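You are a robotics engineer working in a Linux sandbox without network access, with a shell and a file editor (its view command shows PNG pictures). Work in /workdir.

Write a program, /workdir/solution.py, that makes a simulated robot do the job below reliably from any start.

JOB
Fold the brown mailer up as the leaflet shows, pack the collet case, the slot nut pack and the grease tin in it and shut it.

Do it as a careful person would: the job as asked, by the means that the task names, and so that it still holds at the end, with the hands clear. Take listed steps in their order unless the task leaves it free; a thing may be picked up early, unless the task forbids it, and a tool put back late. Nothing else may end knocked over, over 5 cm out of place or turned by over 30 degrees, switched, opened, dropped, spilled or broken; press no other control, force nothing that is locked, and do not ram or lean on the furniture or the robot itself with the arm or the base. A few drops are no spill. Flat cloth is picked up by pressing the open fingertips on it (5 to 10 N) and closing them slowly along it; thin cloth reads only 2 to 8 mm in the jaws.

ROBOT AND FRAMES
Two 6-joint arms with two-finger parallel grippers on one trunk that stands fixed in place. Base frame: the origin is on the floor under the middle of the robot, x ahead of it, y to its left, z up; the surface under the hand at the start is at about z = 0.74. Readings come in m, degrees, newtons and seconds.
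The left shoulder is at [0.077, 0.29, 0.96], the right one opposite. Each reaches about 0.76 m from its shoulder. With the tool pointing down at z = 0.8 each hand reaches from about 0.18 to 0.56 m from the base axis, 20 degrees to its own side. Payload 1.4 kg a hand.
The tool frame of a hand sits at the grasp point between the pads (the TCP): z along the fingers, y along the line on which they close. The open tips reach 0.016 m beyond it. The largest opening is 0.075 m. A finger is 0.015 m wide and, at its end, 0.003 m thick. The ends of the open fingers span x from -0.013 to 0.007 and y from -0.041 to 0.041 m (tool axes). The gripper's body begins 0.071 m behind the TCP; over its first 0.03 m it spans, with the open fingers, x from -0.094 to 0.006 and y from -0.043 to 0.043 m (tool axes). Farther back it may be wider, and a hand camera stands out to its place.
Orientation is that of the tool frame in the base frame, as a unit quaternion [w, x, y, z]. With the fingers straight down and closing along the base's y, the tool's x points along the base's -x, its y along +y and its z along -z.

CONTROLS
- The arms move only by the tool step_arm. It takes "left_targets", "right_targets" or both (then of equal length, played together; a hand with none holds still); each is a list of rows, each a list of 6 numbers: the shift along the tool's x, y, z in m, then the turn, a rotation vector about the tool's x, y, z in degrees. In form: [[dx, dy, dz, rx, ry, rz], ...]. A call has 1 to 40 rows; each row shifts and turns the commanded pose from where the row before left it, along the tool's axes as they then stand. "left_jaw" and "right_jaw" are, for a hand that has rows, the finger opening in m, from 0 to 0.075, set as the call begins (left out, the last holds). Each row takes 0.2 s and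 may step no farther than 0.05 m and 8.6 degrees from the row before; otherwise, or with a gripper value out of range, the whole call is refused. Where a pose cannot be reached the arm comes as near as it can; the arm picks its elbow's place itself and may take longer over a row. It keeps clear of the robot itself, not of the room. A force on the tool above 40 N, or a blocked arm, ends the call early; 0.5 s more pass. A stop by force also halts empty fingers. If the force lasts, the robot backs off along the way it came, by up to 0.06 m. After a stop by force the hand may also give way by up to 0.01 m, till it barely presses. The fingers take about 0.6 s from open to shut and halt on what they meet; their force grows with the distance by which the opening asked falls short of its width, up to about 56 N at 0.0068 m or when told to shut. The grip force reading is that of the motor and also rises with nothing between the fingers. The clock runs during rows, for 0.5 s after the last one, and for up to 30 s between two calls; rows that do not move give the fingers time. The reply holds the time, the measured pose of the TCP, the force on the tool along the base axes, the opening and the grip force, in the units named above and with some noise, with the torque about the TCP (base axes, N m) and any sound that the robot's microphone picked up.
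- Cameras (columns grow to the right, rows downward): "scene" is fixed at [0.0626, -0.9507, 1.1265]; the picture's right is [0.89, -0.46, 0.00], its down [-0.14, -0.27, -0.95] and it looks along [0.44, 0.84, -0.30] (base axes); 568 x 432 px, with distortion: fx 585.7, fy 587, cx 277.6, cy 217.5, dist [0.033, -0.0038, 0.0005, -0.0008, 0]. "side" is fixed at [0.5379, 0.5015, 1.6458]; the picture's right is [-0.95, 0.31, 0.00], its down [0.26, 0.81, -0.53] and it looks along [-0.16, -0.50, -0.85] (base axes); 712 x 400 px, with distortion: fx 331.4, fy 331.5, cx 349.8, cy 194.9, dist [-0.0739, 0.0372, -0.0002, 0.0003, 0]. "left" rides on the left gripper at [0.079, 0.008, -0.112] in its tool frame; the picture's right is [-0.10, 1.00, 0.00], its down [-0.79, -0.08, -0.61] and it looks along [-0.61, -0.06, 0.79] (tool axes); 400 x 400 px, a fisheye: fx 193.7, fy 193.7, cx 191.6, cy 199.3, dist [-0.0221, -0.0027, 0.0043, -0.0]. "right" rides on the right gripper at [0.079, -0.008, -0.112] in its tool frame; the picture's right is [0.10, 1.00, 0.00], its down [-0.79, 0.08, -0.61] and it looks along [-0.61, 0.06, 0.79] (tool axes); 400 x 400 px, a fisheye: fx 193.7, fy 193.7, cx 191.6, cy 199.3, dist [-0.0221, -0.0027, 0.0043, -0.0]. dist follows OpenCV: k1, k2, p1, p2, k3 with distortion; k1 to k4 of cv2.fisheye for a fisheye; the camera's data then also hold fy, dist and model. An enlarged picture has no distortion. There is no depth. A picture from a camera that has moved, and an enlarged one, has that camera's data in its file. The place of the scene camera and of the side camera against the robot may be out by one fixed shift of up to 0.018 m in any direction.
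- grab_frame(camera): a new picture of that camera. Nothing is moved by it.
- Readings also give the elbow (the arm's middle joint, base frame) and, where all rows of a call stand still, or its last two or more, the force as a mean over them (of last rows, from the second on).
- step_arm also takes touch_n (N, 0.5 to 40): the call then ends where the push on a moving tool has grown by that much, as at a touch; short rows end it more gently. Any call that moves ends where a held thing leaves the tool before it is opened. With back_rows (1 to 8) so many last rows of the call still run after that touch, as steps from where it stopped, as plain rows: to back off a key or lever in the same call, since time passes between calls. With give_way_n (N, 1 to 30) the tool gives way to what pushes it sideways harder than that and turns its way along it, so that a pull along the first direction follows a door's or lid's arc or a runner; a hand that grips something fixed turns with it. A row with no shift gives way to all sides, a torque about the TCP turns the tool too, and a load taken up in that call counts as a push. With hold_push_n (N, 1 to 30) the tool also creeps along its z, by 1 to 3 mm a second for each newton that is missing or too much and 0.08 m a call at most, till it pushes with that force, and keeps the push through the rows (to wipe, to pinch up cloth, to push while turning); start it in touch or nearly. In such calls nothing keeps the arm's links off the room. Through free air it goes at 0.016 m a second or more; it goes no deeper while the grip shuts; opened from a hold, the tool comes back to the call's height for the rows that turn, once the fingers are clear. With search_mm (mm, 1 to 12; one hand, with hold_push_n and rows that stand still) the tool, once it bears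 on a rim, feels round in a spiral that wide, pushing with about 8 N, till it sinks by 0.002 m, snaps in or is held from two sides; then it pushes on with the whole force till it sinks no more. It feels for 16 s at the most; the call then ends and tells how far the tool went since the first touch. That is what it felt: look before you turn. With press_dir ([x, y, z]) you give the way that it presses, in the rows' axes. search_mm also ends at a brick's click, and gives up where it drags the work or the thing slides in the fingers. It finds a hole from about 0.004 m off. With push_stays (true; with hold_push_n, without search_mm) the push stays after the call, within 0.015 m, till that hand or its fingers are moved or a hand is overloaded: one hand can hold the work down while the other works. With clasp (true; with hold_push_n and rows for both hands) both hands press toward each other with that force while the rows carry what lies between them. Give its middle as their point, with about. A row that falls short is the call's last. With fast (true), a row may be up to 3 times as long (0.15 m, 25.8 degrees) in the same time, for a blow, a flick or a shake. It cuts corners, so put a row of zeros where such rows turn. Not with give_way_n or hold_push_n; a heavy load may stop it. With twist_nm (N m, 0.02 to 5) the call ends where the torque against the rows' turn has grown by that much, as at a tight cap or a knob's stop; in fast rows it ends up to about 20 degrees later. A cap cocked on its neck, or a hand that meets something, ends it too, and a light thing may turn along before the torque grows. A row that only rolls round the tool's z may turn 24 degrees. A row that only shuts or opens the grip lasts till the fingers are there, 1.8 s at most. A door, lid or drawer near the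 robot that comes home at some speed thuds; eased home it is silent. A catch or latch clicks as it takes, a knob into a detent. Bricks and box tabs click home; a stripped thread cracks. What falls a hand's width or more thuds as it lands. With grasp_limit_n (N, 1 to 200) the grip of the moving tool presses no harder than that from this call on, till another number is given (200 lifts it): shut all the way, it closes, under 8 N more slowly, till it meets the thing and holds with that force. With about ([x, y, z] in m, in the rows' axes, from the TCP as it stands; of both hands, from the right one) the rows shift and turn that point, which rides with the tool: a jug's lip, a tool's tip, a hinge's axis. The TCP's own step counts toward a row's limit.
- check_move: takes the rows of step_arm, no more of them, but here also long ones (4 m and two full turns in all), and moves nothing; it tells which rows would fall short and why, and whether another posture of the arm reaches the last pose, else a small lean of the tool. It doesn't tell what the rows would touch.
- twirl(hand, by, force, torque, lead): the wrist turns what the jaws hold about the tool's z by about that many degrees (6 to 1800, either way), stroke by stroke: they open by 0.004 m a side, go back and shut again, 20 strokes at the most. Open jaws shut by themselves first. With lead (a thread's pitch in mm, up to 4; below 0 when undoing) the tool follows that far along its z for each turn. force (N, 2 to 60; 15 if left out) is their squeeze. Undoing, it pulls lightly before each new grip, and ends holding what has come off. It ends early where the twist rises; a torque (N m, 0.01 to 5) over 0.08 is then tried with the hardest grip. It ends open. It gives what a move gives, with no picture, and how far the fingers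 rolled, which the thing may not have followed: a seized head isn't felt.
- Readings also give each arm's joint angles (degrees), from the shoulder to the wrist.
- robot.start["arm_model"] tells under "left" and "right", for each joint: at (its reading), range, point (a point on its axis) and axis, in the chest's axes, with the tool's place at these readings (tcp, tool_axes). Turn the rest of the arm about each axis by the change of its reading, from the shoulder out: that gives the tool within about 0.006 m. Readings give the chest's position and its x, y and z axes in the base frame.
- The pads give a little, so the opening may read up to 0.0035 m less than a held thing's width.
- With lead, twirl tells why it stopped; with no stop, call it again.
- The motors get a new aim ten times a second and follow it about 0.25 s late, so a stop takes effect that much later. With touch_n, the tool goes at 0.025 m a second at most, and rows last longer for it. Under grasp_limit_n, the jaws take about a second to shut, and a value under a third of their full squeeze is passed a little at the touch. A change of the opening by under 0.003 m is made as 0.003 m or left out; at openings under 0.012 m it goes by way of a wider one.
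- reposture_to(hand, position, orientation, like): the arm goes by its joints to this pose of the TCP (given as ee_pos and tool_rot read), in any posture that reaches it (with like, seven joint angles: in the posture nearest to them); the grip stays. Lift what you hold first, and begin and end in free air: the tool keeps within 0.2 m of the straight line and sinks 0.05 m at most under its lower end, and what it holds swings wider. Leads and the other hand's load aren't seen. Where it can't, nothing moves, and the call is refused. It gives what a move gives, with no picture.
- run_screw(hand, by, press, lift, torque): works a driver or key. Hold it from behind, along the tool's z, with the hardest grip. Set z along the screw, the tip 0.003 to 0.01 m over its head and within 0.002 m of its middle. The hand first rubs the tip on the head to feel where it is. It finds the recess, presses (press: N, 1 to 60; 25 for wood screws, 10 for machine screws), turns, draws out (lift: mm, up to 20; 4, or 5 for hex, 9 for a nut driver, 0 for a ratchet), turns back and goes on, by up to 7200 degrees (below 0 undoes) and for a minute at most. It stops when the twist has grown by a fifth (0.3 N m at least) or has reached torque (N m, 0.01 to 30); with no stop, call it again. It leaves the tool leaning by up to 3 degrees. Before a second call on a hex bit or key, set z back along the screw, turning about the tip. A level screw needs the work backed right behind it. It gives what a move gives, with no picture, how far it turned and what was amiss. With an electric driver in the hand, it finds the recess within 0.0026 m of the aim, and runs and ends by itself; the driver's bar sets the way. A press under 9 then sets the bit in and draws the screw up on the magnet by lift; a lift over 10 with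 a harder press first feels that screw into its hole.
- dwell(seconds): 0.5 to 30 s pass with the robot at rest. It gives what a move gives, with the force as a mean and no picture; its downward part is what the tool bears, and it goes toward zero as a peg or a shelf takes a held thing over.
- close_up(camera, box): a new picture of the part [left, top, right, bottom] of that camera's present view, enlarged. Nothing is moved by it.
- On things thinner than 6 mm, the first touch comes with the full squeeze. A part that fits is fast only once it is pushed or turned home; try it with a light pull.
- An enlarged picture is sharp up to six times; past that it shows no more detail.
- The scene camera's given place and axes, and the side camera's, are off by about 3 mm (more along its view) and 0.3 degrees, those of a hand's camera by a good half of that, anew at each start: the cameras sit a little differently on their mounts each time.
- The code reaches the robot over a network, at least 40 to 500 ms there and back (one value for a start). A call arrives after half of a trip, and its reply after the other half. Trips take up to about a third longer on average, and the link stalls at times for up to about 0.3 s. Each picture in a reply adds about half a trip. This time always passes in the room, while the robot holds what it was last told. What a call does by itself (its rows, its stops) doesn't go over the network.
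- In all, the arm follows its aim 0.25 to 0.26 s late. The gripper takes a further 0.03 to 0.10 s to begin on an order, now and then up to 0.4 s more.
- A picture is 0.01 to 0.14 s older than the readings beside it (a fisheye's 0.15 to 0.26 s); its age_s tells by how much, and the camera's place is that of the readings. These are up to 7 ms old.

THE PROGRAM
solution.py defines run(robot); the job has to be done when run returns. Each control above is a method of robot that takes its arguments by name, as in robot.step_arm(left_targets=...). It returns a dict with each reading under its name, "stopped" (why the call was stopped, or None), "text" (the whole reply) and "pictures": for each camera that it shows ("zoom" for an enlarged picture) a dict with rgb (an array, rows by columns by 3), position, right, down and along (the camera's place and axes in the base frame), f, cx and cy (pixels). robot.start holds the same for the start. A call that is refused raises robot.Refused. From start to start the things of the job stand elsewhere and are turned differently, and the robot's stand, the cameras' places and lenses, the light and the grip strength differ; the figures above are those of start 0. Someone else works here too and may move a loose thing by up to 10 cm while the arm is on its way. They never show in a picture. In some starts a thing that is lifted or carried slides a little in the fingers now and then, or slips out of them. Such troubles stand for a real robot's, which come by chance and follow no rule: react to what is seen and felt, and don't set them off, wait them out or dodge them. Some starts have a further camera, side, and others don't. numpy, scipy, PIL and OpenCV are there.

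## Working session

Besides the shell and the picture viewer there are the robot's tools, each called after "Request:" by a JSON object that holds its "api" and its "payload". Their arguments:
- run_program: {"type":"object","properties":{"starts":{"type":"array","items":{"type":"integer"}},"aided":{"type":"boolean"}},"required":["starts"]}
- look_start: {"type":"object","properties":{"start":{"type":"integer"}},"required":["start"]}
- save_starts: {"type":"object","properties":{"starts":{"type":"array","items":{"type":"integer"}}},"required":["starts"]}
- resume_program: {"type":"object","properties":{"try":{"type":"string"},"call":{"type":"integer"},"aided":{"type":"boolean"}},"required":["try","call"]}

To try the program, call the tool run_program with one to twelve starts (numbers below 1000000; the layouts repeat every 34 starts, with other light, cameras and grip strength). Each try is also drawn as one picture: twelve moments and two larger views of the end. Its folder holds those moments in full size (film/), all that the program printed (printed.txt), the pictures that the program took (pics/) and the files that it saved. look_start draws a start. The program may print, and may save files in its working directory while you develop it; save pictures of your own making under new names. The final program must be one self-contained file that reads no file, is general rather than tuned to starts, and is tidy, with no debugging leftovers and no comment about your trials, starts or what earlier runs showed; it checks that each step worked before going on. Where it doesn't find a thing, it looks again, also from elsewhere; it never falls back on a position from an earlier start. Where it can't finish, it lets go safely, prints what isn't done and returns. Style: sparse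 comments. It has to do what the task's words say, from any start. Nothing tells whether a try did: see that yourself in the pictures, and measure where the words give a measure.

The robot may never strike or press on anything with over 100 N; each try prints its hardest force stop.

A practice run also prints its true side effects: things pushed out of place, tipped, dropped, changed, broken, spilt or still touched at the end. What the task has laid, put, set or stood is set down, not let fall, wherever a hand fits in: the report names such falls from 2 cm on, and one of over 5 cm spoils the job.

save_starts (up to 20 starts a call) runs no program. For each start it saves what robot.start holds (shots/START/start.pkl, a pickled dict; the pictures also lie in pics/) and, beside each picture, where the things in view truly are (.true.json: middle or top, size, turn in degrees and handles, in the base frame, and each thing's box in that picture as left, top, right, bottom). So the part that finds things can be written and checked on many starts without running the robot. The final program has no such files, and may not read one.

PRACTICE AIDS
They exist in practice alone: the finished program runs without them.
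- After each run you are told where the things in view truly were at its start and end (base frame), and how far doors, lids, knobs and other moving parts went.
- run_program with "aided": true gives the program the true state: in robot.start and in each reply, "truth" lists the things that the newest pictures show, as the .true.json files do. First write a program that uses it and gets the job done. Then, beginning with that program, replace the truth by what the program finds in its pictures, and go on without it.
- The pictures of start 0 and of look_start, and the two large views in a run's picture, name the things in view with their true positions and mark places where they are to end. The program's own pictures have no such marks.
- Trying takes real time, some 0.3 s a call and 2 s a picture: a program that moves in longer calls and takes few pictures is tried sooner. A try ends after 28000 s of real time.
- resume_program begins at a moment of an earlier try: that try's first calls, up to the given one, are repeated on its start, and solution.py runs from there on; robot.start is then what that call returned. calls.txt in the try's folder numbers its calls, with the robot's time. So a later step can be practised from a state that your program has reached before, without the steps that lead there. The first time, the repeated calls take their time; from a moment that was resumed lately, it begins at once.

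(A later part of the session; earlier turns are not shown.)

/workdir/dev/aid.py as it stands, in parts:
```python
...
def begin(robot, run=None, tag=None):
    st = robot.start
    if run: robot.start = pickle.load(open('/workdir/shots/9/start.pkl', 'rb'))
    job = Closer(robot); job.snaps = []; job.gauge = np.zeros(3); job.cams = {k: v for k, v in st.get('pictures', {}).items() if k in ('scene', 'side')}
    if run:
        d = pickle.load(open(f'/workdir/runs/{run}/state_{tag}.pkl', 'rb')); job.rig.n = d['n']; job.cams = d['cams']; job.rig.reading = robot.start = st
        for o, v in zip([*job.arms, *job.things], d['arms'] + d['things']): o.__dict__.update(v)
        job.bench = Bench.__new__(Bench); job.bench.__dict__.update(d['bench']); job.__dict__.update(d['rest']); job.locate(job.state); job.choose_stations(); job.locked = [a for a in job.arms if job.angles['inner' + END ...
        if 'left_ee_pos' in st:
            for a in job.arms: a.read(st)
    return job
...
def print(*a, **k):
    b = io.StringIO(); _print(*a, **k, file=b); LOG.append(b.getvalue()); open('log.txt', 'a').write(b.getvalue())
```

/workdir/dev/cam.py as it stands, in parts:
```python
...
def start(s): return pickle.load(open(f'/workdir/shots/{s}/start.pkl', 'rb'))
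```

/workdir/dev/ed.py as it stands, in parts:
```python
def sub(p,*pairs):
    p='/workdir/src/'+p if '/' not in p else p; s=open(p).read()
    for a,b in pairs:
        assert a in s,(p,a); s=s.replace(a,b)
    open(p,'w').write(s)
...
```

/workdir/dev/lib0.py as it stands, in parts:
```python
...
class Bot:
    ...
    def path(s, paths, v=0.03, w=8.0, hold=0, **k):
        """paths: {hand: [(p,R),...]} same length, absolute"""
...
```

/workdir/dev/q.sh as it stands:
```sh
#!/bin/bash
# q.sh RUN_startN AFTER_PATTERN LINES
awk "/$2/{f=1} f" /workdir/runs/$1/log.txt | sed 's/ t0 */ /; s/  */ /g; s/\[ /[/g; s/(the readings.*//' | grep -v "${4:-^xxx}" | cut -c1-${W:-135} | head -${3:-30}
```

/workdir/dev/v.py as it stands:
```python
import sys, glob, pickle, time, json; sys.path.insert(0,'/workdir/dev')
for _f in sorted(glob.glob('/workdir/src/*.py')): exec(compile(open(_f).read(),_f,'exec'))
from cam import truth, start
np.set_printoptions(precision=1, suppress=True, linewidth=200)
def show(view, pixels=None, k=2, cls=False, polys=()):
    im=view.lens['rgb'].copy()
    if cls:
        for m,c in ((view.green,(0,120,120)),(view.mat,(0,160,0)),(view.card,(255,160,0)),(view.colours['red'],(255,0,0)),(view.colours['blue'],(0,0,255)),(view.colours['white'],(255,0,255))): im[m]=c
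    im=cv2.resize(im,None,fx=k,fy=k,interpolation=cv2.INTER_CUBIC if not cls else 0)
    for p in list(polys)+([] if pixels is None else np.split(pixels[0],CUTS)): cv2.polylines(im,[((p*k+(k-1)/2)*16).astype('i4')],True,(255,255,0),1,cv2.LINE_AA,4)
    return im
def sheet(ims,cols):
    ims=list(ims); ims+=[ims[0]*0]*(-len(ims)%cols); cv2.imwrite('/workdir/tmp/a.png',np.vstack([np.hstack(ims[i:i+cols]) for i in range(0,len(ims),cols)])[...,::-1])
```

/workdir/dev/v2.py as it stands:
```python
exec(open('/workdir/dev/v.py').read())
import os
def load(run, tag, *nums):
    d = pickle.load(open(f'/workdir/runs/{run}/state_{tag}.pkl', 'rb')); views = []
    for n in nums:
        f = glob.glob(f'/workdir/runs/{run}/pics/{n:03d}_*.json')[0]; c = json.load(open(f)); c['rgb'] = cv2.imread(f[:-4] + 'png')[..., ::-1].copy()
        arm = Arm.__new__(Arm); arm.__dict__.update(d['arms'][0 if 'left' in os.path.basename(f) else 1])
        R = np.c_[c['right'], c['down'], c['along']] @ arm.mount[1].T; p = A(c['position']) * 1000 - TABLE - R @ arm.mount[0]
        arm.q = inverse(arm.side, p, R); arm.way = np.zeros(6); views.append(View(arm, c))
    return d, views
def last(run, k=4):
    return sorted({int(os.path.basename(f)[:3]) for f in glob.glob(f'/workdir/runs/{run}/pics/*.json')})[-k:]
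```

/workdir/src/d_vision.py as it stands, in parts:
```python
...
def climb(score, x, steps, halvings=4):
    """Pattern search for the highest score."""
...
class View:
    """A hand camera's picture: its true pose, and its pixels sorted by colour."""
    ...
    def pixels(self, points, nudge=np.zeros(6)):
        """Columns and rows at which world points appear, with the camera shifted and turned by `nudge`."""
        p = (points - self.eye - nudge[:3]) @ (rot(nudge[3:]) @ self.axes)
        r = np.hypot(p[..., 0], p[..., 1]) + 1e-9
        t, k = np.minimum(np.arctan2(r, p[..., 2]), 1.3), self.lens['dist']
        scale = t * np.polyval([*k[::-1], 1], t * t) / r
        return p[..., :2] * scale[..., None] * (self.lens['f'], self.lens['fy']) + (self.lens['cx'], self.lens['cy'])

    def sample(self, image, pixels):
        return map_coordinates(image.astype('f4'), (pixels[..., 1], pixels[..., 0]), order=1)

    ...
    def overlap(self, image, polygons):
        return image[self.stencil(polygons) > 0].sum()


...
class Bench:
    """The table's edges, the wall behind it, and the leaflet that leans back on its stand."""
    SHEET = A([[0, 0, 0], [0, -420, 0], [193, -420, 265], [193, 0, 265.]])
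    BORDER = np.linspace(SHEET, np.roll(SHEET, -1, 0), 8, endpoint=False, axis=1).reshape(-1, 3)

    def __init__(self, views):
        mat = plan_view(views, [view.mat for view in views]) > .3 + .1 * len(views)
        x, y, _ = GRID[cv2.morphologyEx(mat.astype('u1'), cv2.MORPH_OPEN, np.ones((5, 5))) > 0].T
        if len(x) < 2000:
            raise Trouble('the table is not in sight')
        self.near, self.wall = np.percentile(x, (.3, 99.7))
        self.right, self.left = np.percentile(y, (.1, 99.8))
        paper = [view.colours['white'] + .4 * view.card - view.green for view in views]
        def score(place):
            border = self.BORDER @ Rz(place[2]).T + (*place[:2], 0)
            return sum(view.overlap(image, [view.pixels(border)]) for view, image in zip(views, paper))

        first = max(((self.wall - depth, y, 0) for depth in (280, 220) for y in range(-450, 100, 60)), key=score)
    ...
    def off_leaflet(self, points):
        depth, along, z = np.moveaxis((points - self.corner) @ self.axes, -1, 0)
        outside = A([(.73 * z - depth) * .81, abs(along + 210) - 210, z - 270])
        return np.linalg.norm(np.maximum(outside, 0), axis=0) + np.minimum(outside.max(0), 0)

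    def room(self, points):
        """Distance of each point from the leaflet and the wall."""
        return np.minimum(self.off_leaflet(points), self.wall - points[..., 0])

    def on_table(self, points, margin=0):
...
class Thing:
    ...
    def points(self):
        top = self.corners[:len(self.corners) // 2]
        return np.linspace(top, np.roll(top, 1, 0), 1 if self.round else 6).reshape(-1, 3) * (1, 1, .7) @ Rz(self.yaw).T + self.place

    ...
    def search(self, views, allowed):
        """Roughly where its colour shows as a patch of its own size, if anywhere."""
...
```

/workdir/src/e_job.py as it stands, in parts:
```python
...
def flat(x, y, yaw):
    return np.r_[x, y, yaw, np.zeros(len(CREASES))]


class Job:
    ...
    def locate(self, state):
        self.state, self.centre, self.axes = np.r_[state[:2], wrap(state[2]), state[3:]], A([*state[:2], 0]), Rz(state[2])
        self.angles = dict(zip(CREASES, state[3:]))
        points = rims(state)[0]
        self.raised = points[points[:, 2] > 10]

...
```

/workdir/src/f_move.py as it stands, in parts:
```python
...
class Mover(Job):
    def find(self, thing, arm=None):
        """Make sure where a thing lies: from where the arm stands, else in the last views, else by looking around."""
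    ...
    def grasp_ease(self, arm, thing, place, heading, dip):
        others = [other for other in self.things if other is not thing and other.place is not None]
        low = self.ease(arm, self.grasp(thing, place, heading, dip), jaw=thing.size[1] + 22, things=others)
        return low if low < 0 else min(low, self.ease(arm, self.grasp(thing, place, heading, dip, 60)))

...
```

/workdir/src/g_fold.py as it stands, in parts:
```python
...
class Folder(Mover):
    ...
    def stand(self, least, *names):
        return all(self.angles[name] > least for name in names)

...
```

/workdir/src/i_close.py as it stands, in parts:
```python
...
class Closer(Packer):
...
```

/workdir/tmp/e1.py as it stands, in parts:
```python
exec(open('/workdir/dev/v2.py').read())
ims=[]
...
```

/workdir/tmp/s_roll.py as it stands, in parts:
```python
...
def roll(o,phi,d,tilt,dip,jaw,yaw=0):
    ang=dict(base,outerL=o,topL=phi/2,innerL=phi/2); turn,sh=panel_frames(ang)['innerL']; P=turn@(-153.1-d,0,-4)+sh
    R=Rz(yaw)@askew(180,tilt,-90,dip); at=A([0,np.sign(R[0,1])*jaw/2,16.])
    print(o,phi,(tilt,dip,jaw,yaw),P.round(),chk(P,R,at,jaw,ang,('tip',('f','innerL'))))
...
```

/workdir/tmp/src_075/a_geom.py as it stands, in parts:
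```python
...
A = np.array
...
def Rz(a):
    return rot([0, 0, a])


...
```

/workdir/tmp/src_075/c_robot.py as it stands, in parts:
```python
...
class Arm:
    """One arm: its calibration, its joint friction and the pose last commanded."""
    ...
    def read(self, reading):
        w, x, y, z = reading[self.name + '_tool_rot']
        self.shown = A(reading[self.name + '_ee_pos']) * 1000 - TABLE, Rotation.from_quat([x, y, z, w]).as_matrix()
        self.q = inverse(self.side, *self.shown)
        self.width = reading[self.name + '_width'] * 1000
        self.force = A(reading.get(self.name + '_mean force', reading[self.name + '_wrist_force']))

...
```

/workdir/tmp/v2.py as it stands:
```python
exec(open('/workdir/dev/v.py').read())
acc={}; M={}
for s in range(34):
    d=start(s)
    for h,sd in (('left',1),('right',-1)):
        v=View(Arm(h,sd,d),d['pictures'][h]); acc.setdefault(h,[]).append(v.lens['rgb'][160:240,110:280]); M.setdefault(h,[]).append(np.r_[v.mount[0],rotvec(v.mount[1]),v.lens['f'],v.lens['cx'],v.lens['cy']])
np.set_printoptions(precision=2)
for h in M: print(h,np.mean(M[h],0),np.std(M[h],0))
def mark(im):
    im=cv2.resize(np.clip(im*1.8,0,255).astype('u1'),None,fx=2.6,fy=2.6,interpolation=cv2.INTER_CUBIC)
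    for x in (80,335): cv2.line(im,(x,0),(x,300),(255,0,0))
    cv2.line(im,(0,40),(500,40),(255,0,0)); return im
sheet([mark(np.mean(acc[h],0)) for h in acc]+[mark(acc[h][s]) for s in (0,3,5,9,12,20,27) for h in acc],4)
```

```bash
cd /workdir; cat > tmp/p1.py <<'E'
exec(open('/workdir/dev/v2.py').read())
run='076_start38'
d, views = load(run,'s',*last(run,2))
class Rb: start=pickle.load(open('shots/9/start.pkl','rb'))
job=Closer(Rb)
for o,v in zip(job.arms,d['arms']): o.__dict__.update(v)
job.bench=Bench.__new__(Bench); job.bench.__dict__.update(d['bench']); job.views=views; job.locate(flat(369.3,12.6,-27.4))
print(job.bench.corner, np.degrees(np.arctan2(job.bench.axes[1,0],job.bench.axes[0,0])))
for t in job.things: job.find(t); print(t.name,t.place,t.yaw)
t=job.things[0]
for arm in job.arms:
  for h in (t.yaw%360,(t.yaw+180)%360,(t.yaw+90)%360,(t.yaw+270)%360):
    print(arm.name,round(h),[round(job.grasp_ease(arm,t,t.place,h,dip)) for dip in (50,38,26,12,0,-15,-30)])
sheet([show(v,k=1.5,polys=[v.pixels(Bench.BORDER@job.bench.axes.T+job.bench.corner)]) for v in views],2)
E
python3 tmp/p1.py
```

```text
[ 335. -261.    0.] 9.0
collet case [ 364.  -220.5    0. ] 3.0
slot nut pack [ 217.  -215.5    0. ] -18.0
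grease tin [250. 375.   0.] 0.0
left 3 [-382, -308, -242, -176, -130, -86, -58]
left 183 [-5, -68, -101, -150, -200, -273, -354]
left 93 [25, 14, -7, -138, -233, -360, -489]
left 273 [-516, -411, -305, -188, -97, -57, -57]
right 3 [-114, -110, -106, -102, -97, -92, -87]
right 183 [-2, -2, -7, -26, -29, -31, -33]
right 93 [-34, -10, -7, -12, -25, -41, -50]
right 273 [-32, -19, -15, 1, 24, 27, 26]
```

View /workdir/tmp/a.png

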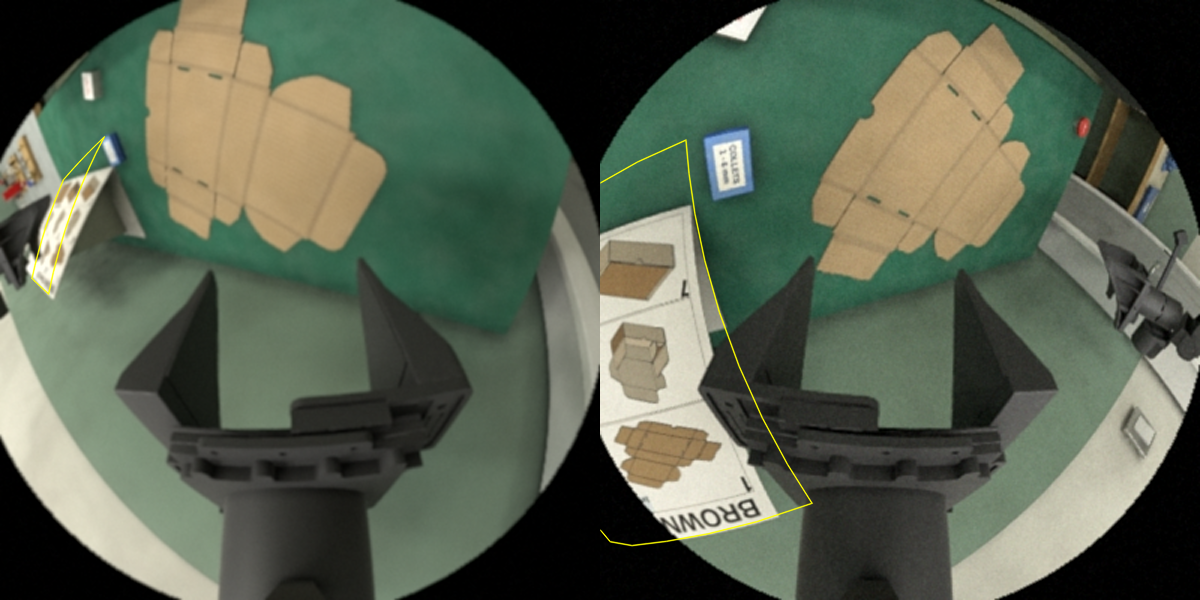

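```bash
cd /workdir; grep -o '"name": "[^"]*"' shots/4/pics/000_scene.true.json | grep -v 'mailer [a-z]' | tr '\n' ' '; cat > tmp/p1.py <<'E'
exec(open('/workdir/dev/v2.py').read())
ims=[]
for r in (36,37,38,40,41,44,46,47,56,59,73,79):
    run=f'076_start{r}'
    nums=sorted({int(os.path.basename(f)[:3]) for f in glob.glob(f'/workdir/runs/{run}/pics/*_right.json')})[1:]
    n=[k for k in nums if k<=62]; d=pickle.load(open(f'runs/{run}/state_s.pkl','rb'))
    d, views = load(run,'s',*n); b=d['bench']
    v=max(views,key=lambda v:v.colours['white'].sum())
    ims.append(show(v,k=1,polys=[v.pixels(Bench.BORDER@b['axes'].T+b['corner'])]))
sheet(ims,4)
E
python3 tmp/p1.py
```

```text
"name": "brown mailer" "name": "collet case" "name": "slot nut pack" "name": "grease tin" 
```

View /workdir/tmp/a.png

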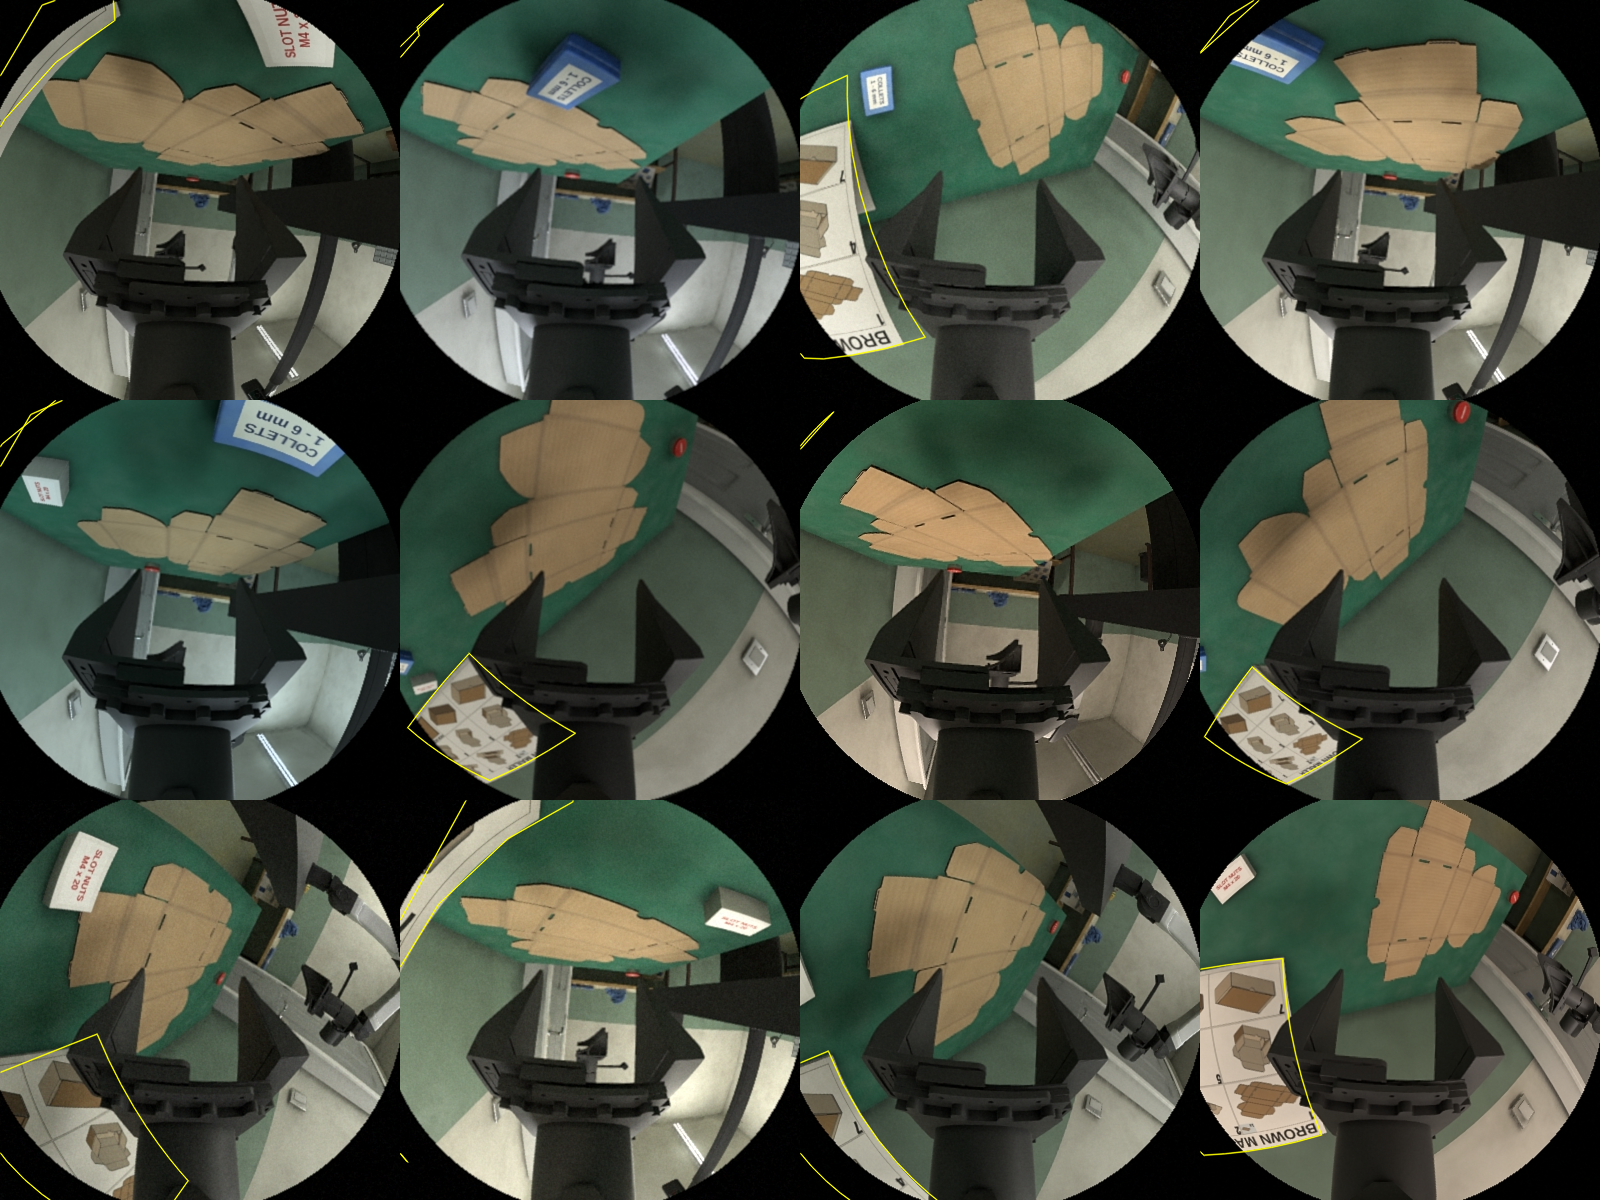

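```bash
cd /workdir; cat > tmp/p1.py <<'E'
exec(open('/workdir/dev/v2.py').read())
run='076_start38'
nums=sorted({int(os.path.basename(f)[:3]) for f in glob.glob(f'/workdir/runs/{run}/pics/*.json')})[1:-2]
d, views = load(run,'s',*nums)
paper = [view.colours['white'] + .4 * view.card - view.green for view in views]
def sc(place):
    border = Bench.BORDER @ Rz(place[2]).T + (*place[:2], 0)
    return A([view.overlap(image, [view.pixels(border)]) for view, image in zip(views, paper)])
print(nums); print(sc((335,-261,9)).round(), sc((335,-261,9)).sum())
x,b=climb(lambda p: sc(p).sum(),(400,-262,0),(24,24,8)); print(x,b,sc(x).round())
print(Bench(views).corner)
k=np.argsort(-abs(sc(x)-sc((335,-261,9))))[:3]
sheet([show(views[i],k=1,cls=c,polys=[views[i].pixels(Bench.BORDER@Rz(p[2]).T+(*p[:2],0)) for p in (x,(335,-261,9))]) for c in (0,1) for i in k],3)
E
python3 tmp/p1.py
```

```text
[3, 6, 8, 11, 13, 16, 18, 21, 23, 27, 30, 32, 35, 37, 40, 42, 45, 49, 50]
[ 2028.  4123.   453.   373.  -126.  -154.   605.  1069.  -168.  2315.  3048.     0. -2928.  8507.     0.     0.  2626.   523.  8350.] 30643.199999999997
[ 400. -274.    6.] 33667.200000000004 [ 2360.  4877.   895.    49.   -25.   267.   458.  2064.   468.  2721.  3995.     0.     0.     0.     0.     0.  3809.  1228. 10502.]
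[ 350. -354.    0.]
```

View /workdir/tmp/a.png

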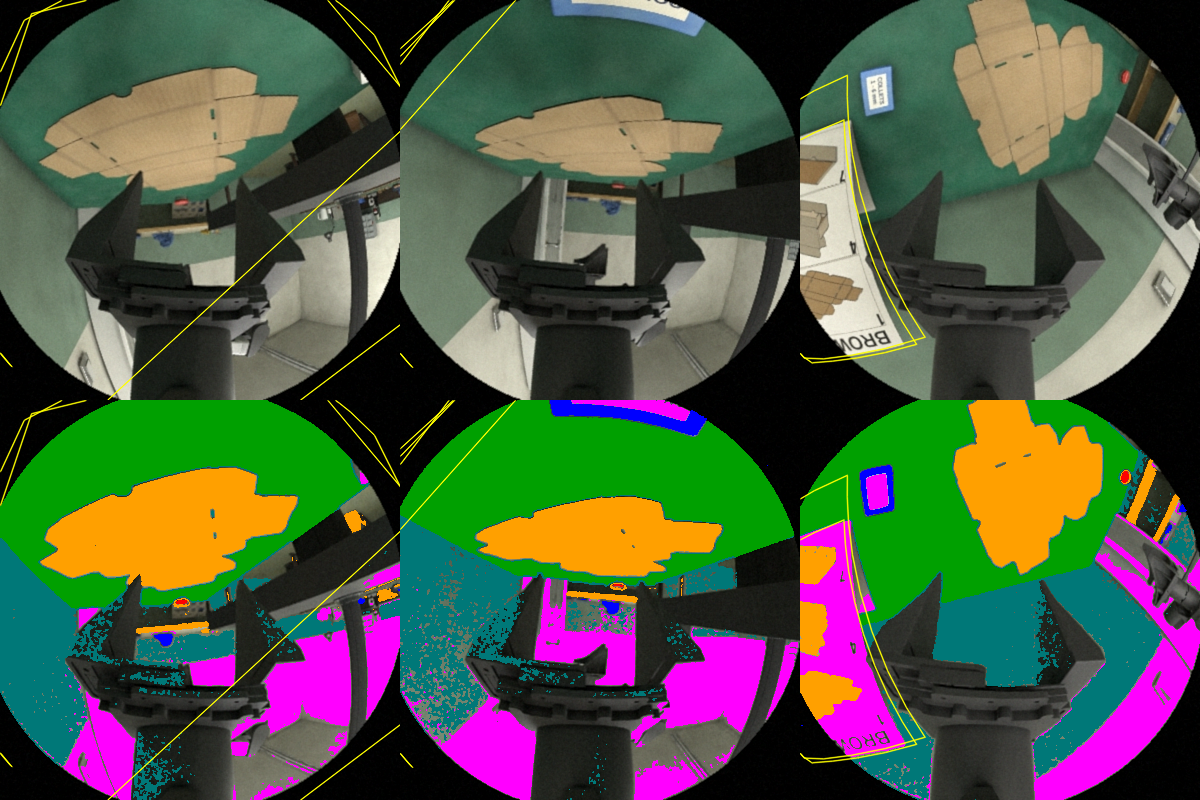

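```bash
cd /workdir; cat dev/ed.py; cp -r src tmp/src_076; python3 - <<'E'
import sys; sys.path.insert(0,'dev')
from ed import *
sub('src/d_vision.py', '''    """The table's edges, the wall behind it, and the leaflet that leans back on its stand."""
    SHEET = A([[0, 0, 0], [0, -420, 0], [193, -420, 265], [193, 0, 265.]])
    BORDER = np.linspace(SHEET, np.roll(SHEET, -1, 0), 8, endpoint=False, axis=1).reshape(-1, 3)
''', '''    """The table's edges, the wall behind it, and the leaflet that leans back on its stand."""
    SHEET = A([(193 * up, y, 265 * up) for up in np.linspace(0, 1, 33) for y in np.linspace(-420, 0, 42)])
''')
sub('src/d_vision.py', '''            border = self.BORDER @ Rz(place[2]).T + (*place[:2], 0)
            return sum(view.overlap(image, [view.pixels(border)]) for view, image in zip(views, paper))
''', '''            sheet = self.SHEET @ Rz(place[2]).T + (*place[:2], 0)
            return sum(view.sample(image, view.pixels(sheet)).sum() for view, image in zip(views, paper))
''')
sub('src/d_vision.py', '''        """Distance of each point from the leaflet and the wall."""
        return np.minimum(self.off_leaflet(points), self.wall - points[..., 0])
''', '''        """Distance of each point from the leaflet, the wall, and the door frame past the table's left end."""
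        depth, short = self.wall - points[..., 0], self.left + 45 - points[..., 1]
        door = np.hypot(np.maximum(depth - 120, 0), np.maximum(short, 0))
        return np.minimum.reduce([self.off_leaflet(points), depth, door])
''')
E
cat > tmp/p1.py <<'E'
exec(open('/workdir/dev/v2.py').read())
ims=[]
B=A([[0, 0, 0], [0, -420, 0], [193, -420, 265], [193, 0, 265.]]); B=np.linspace(B, np.roll(B, -1, 0), 8, endpoint=False, axis=1).reshape(-1, 3)
for r in (36,37,38,40,41,44,46,47,56,59,73,79):
    run=f'076_start{r}'
    nums=sorted({int(os.path.basename(f)[:3]) for f in glob.glob(f'/workdir/runs/{run}/pics/*.json')})[1:]
    n=int(re.search(r'saved s at call (\d+)',open(f'runs/{run}/log.txt').read())[1])
    k=[i for i,(a,b) in enumerate(zip(nums,nums[1:])) if b==a+1 and os.path.exists(f'runs/{run}/pics/{a:03d}_left.json') and os.path.exists(f'runs/{run}/pics/{b:03d}_right.json')][0]
    d, views = load(run,'s',*nums[:k+2]); b=d['bench']; t=time.time(); nb=Bench(views)
    st=pickle.load(open(f'shots/{r%34}/start.pkl','rb')); arms=[Arm(n,s,st) for n,s in (('left',1),('right',-1))]; b0=Bench([View(a,st['pictures'][a.name]) for a in arms])
    yaw=lambda ax: round(np.degrees(np.arctan2(ax[1,0],ax[0,0])))
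    print(r,len(views),b['corner'][:2],yaw(b['axes']),nb.corner[:2],yaw(nb.axes),'start only',b0.corner[:2],yaw(b0.axes),round(time.time()-t,1))
    v=views[-1]; ims.append(show(v,k=1,polys=[v.pixels(B@nb.axes.T+nb.corner)])[:,:200])
sheet(ims,6)
E
python3 tmp/p1.py
```

```text
def sub(p,*pairs):
    p='/workdir/src/'+p if '/' not in p else p; s=open(p).read()
    for a,b in pairs:
        assert a in s,(p,a); s=s.replace(a,b)
    open(p,'w').write(s)
def cut(p,a,b,new):
    p='/workdir/src/'+p if '/' not in p else p; s=open(p).read(); i=s.index(a); j=s.index(b,i) if b else len(s); open(p,'w').write(s[:i]+new+s[j:])
36 19 [ 385. -294.] -5 [ 385. -291.] -5 start only [ 413. -309.] -4 0.4
37 20 [ 563. -291.] 1 [ 556. -294.] 4 start only [ 539. -288.] 2 0.3
38 19 [ 335. -261.] 9 [ 350. -354.] 10 start only [ 405. -279.] 0 0.3
40 19 [ 357. -447.] 9 [ 360. -447.] -1 start only [ 422. -375.] 1 0.3
41 17 [ 327. -213.] 12 [ 332. -210.] 12 start only [ 436. -231.] 0 0.3
44 19 [ 492. -165.] 2 [ 495. -165.] 2 start only [ 495. -180.] -12 0.3
46 20 [ 597. -276.] -3 [ 596. -270.] -4 start only [ 562. -282.] 0 0.3
47 19 [ 500. -192.] 6 [ 503. -195.] 6 start only [ 468. -243.] -1 0.3
56 19 [483. -87.] -5 [479. -90.] -4 start only [508. -84.] -20 0.3
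59 19 [ 396. -264.] -5 [ 408. -255.] -7 start only [ 404. -267.] -8 0.4
73 18 [ 462. -150.] 1 [ 462. -150.] 1 start only [ 456. -147.] -6 0.2
79 21 [ 589. -276.] -7 [ 595. -276.] -8 start only [ 550. -291.] -6 0.3Traceback (most recent call last):
  File "<stdin>", line 3, in <module>
  File "/workdir/dev/ed.py", line 3, in sub
    for a,b in pairs:
        ^^^
ValueError: too many values to unpack (expected 2)
```

View /workdir/tmp/a.png

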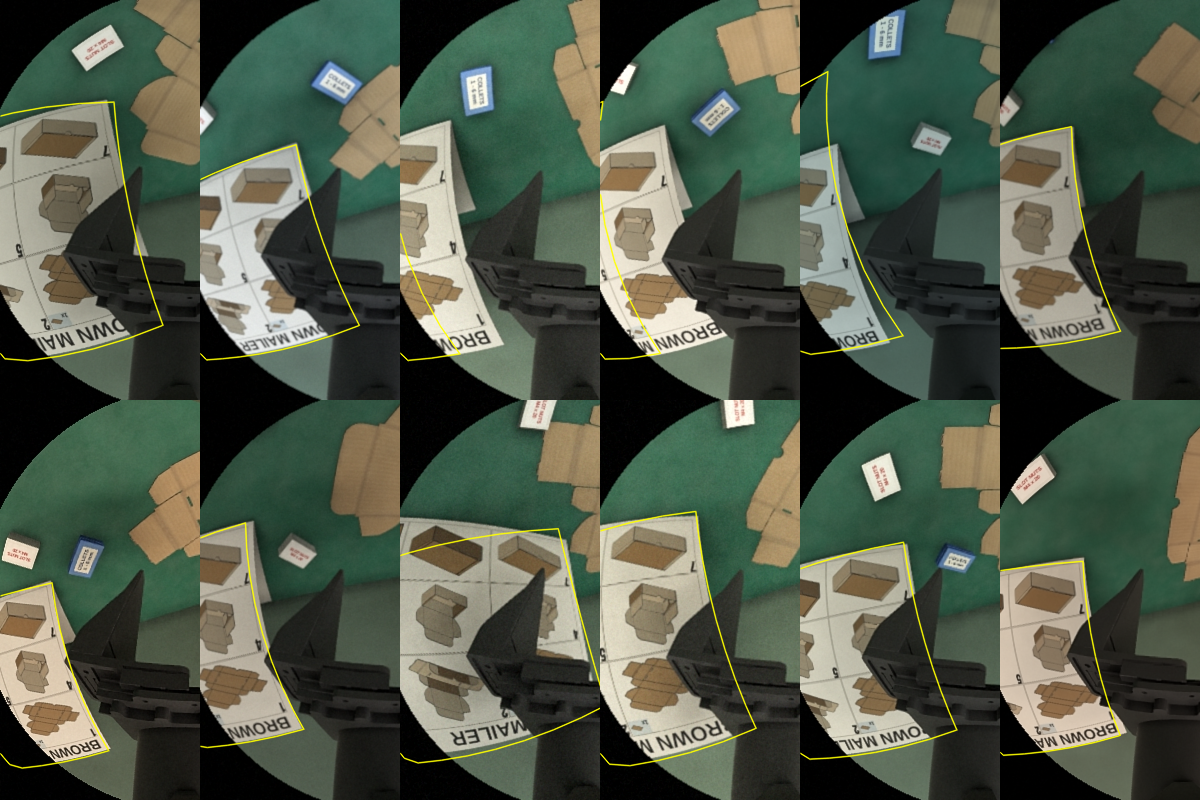

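```bash
cd /workdir; python3 - <<'E'
import sys; sys.path.insert(0,'dev')
from ed import *
sub('d_vision.py', ('''    SHEET = A([[0, 0, 0], [0, -420, 0], [193, -420, 265], [193, 0, 265.]])
    BORDER = np.linspace(SHEET, np.roll(SHEET, -1, 0), 8, endpoint=False, axis=1).reshape(-1, 3)
''', '''    SHEET = A([(193 * up, y, 265 * up) for up in np.linspace(0, 1, 33) for y in np.linspace(-420, 0, 42)])
'''), ('''            border = self.BORDER @ Rz(place[2]).T + (*place[:2], 0)
            return sum(view.overlap(image, [view.pixels(border)]) for view, image in zip(views, paper))
''', '''            sheet = self.SHEET @ Rz(place[2]).T + (*place[:2], 0)
            return sum(view.sample(image, view.pixels(sheet)).sum() for view, image in zip(views, paper))
'''), ('''        """Distance of each point from the leaflet and the wall."""
        return np.minimum(self.off_leaflet(points), self.wall - points[..., 0])
''', '''        """Distance of each point from the leaflet, the wall, and the door frame past the table's left end."""
        depth, short = self.wall - points[..., 0], self.left + 45 - points[..., 1]
        door = np.hypot(np.maximum(depth - 120, 0), np.maximum(short, 0))
        return np.minimum.reduce([self.off_leaflet(points), depth, door])
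'''))
E
python3 tmp/p1.py
```

```text
36 19 [ 385. -294.] -5 [ 388. -330.] 1 start only [ 395. -330.] 10 0.4
37 20 [ 563. -291.] 1 [ 574. -348.] 5 start only [ 551. -303.] 3 0.5
38 19 [ 335. -261.] 9 [ 407. -288.] 0 start only [ 363. -384.] 39 0.4
40 19 [ 357. -447.] 9 [ 432. -396.] 4 start only [ 419. -531.] 28 0.4
41 17 [ 327. -213.] 12 [ 434. -249.] 17 start only [ 496. -354.] 24 0.4
44 19 [ 492. -165.] 2 [ 495. -201.] 7 start only [ 501. -264.] 14 0.4
46 20 [ 597. -276.] -3 [ 605. -318.] 0 start only [ 544. -327.] 10 0.5
47 19 [ 500. -192.] 6 [ 503. -210.] 8 start only [ 528. -327.] 10 0.4
56 19 [483. -87.] -5 [ 491. -192.] 15 start only [ 517. -117.] 1 0.5
59 19 [ 396. -264.] -5 [ 387. -303.] 6 start only [ 410. -300.] 6 0.4
73 18 [ 462. -150.] 1 [ 465. -168.] 4 start only [ 447. -312.] 24 0.4
79 21 [ 589. -276.] -7 [ 562. -357.] 18 start only [ 544. -342.] 0 0.5
```

View /workdir/tmp/a.png

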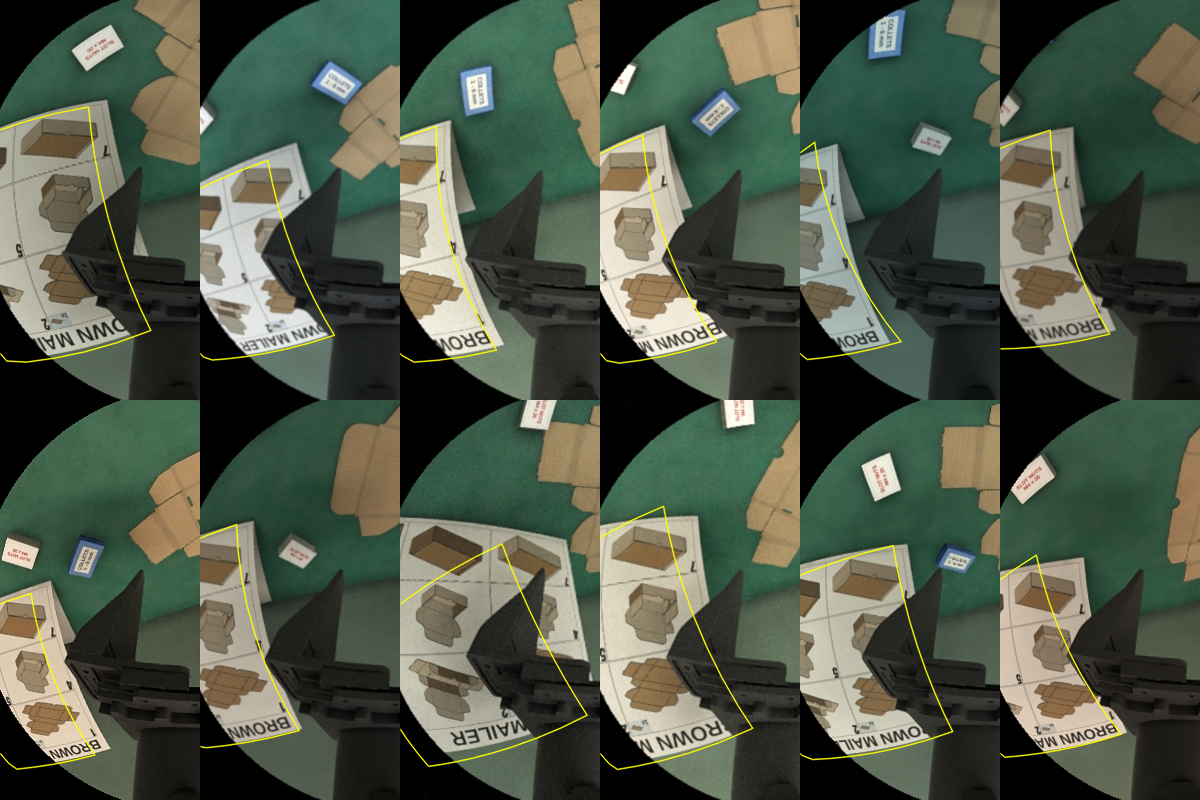

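```bash
cd /workdir; python3 - <<'E'
import sys; sys.path.insert(0,'dev')
from ed import *
sub('d_vision.py', ('''            sheet = self.SHEET @ Rz(place[2]).T + (*place[:2], 0)
            return sum(view.sample(image, view.pixels(sheet)).sum() for view, image in zip(views, paper))
''', '''            sheet, normal, total = self.SHEET @ Rz(place[2]).T + (*place[:2], 0), Rz(place[2]) @ (-.81, 0, .59), 0
            for view, image in zip(views, paper):
                rays = sheet - view.eye
                total += view.sample(image, view.pixels(sheet)) @ (abs(rays @ normal) / (np.linalg.norm(rays, axis=1) + 30) ** 3)
            return total
'''))
E
python3 tmp/p1.py
```

```text
36 19 [ 385. -294.] -5 [ 382. -303.] 2 start only [ 437. -306.] -8 0.5
37 20 [ 563. -291.] 1 [ 562. -294.] 2 start only [ 554. -288.] 1 0.5
38 19 [ 335. -261.] 9 [ 410. -264.] -4 start only [ 408. -291.] 0 0.4
40 19 [ 357. -447.] 9 [ 441. -357.] -3 start only [ 434. -390.] 0 0.5
41 17 [ 327. -213.] 12 [ 467. -204.] -6 start only [ 439. -240.] 0 0.4
44 19 [ 492. -165.] 2 [ 510. -162.] -7 start only [ 507. -180.] -15 0.4
46 20 [ 597. -276.] -3 [ 608. -276.] -6 start only [ 571. -282.] 0 0.5
47 19 [ 500. -192.] 6 [ 512. -192.] 0 start only [ 468. -246.] -1 0.4
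56 19 [483. -87.] -5 [503. -75.] -18 start only [505. -87.] -19 0.5
59 19 [ 396. -264.] -5 [ 420. -255.] -14 start only [ 416. -267.] -12 0.5
73 18 [ 462. -150.] 1 [ 468. -150.] -2 start only [ 453. -150.] -5 0.4
79 21 [ 589. -276.] -7 [ 589. -282.] -5 start only [ 553. -294.] -6 0.5
```

View /workdir/tmp/a.png

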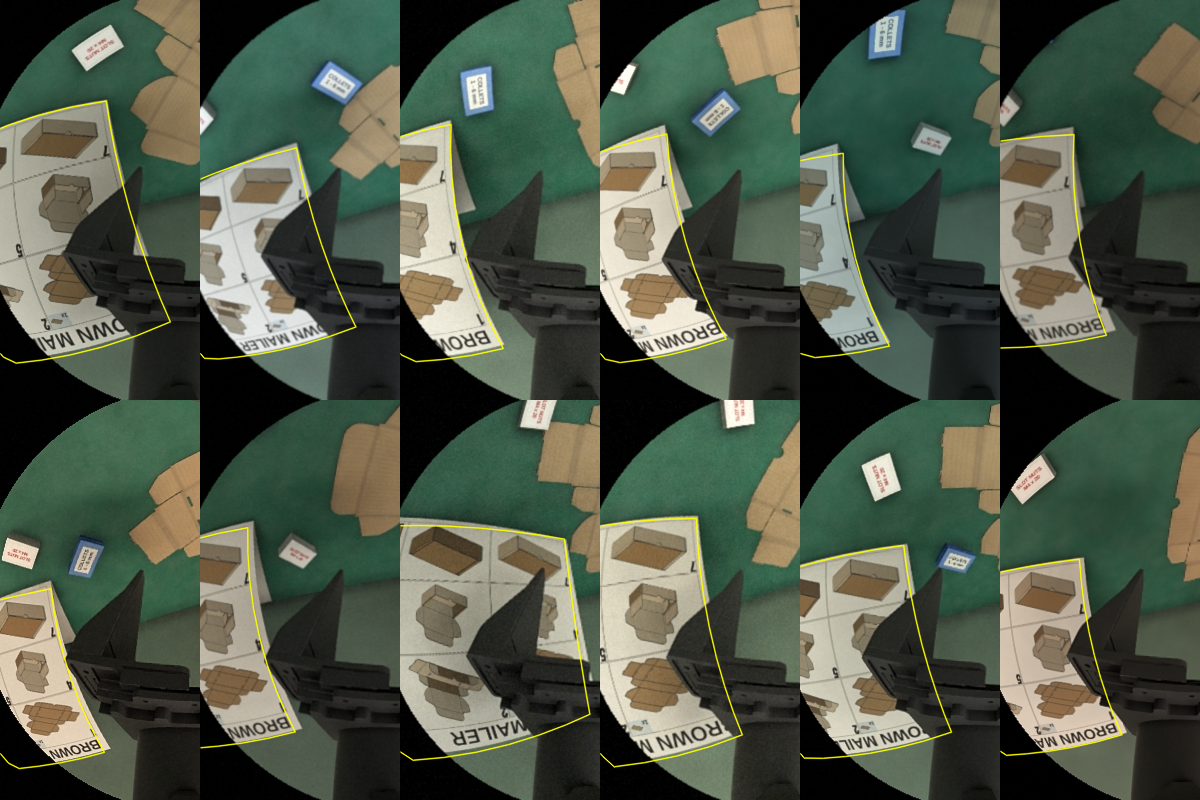

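```bash
cd /workdir; for r in 36 37 40 41 44 46 56 59 73 79; do echo -n "$r: "; grep -o 'prised [0-9-]* r[0-9]*/[0-9]*' runs/076_start$r/log.txt | sed 's/prised //' | tr '\n' ';'; echo; done; W=150 dev/q.sh 076_start41 'hooked' 22; echo; W=150 dev/q.sh 076_start44 'hooked' 12
```

```text
36: 23 r47/50;40 r47/50;14 r40/44;25 r40/44;25 r51/54;50 r53/54;
37: 25 r48/50;54 r42/50;29 r42/50;48 r42/50;18 r40/44;30 r41/44;25 r51/54;61 r47/54;24 r53/54;57 r50/54;
40: 21 r47/50;36 r47/50;9 r39/44;20 r39/44;21 r51/54;67 r43/54;25 r51/54;53 r51/54;24 r51/54;54 r50/54;
41: 24 r47/50;41 r47/50;12 r38/44;25 r38/44;22 r51/54;48 r52/54;
44: 24 r46/50;40 r47/50;14 r39/44;23 r39/44;25 r52/54;56 r49/54;25 r51/54;57 r49/54;
46: 38 r38/50;58 r38/50;27 r45/50;46 r43/50;13 r39/44;27 r39/44;24 r51/54;57 r47/54;27 r52/54;57 r48/54;
56: 35 r39/50;55 r39/50;26 r44/50;44 r43/50;18 r40/44;80 r25/44;31 r35/44;52 r33/44;24 r51/54;54 r50/54;25 r51/54;57 r47/54;
59: 23 r48/50;40 r48/50;19 r41/44;25 r41/44;
73: 23 r47/50;39 r48/50;15 r40/44;26 r40/44;22 r52/54;55 r49/54;25 r50/54;53 r50/54;
79: 23 r47/50;39 r47/50;15 r41/44;30 r41/44;26 r51/54;60 r48/54;24 r51/54;55 r48/54;
[258] hooked at [-100 13 112] F [0 -1 0] w75.1 | 392,129 y-87.6 back=91 wingL=8 beR=90 topR=41
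[262] (90, 88, 58, 0, 36, 56, 3, 42, 1) at [-65 -2 20] F [0 1 -2] w55.9 | 391,130 y-86.9 front=83 wingL=6 feR=90 topR=76 innerR=75
[264] shut at [-91 1 17] F [-1 0 0] w8.9 | 393,128 y-87.2 wingL=9 topR=67 innerR=113
[266] slid 5.8 at [-93 -4 5] F [-1 -1 -7] w9.2 | 391,126 y-86.9 wingL=6 topR=72 innerR=108
rolling a side wall in: the right hand is not where it was sent
[280] fit 0.214 | 375,34 y2.5 t62 back=72 lid=-75 outerL=3 feR=84 beR=82 outerR=51 topR=40 innerR=67
[280] fit 0.204 | 375,34 y2.5 t62 
[280] fit 0.272 | 375,34 y2.5 t62 
[283] fit 0.215 | 375,34 y2.5 t62 
[283] fit 0.230 | 375,34 y2.5 t62 
[283] fit 0.186 | 375,34 y2.5 t62 
FAILED Trouble('the mailer does not look as it should') [('fold_sides', 1605), ('attempt', 917), ('g', 1840), ('inspect', 883)]
[283] | 375,34 y2.5 t62 

[244] hooked at [-98 17 115] F [1 -2 1] w74.7 | 390,22 y-86.9 back=90
[248] (90, 88, 58, 0, 36, 56, 3, 42, 1) at [-63 -2 20] F [0 1 -3] w56.0 | 389,20 y-86.3 topR=85 innerR=61
[250] shut at [-88 2 19] F [-1 -1 1] w8.6 | 391,25 y-86.0 topR=68 innerR=112
 [252] text: heard: click, click
[252] slid 8.3 at [-92 -3 10] F [-1 1 -11] w9.3 | 388,23 y-86.3 front=87 topR=82 innerR=98
[257] out | 389,22 y-86.3 
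[262] seen [385.6 25.3 -85.3] err [-3.4 3.3 1. ] 
[268] wall held at [-93 1 10] F [1 0 -12] w8.6 | 389,22 y-86.3 
[272] prised 25 r51/54 at [-196 -2 22] F [6 0 1] w52.2 | 390,21 y-86.6 outerL=5 topL=8 innerL=8
[273] prised 57 r49/54 at [-177 -4 41] F [4 0 -1] w51.8 | 390,21 y-86.6 outerL=2 topL=36 innerL=16
[274] let go | 390,21 y-86.9 topL=14 innerL=4
[279] under at [-189 -6 2] F [1 -1 0] w31.7 | 390,21 y-86.6 outerL=-0
```

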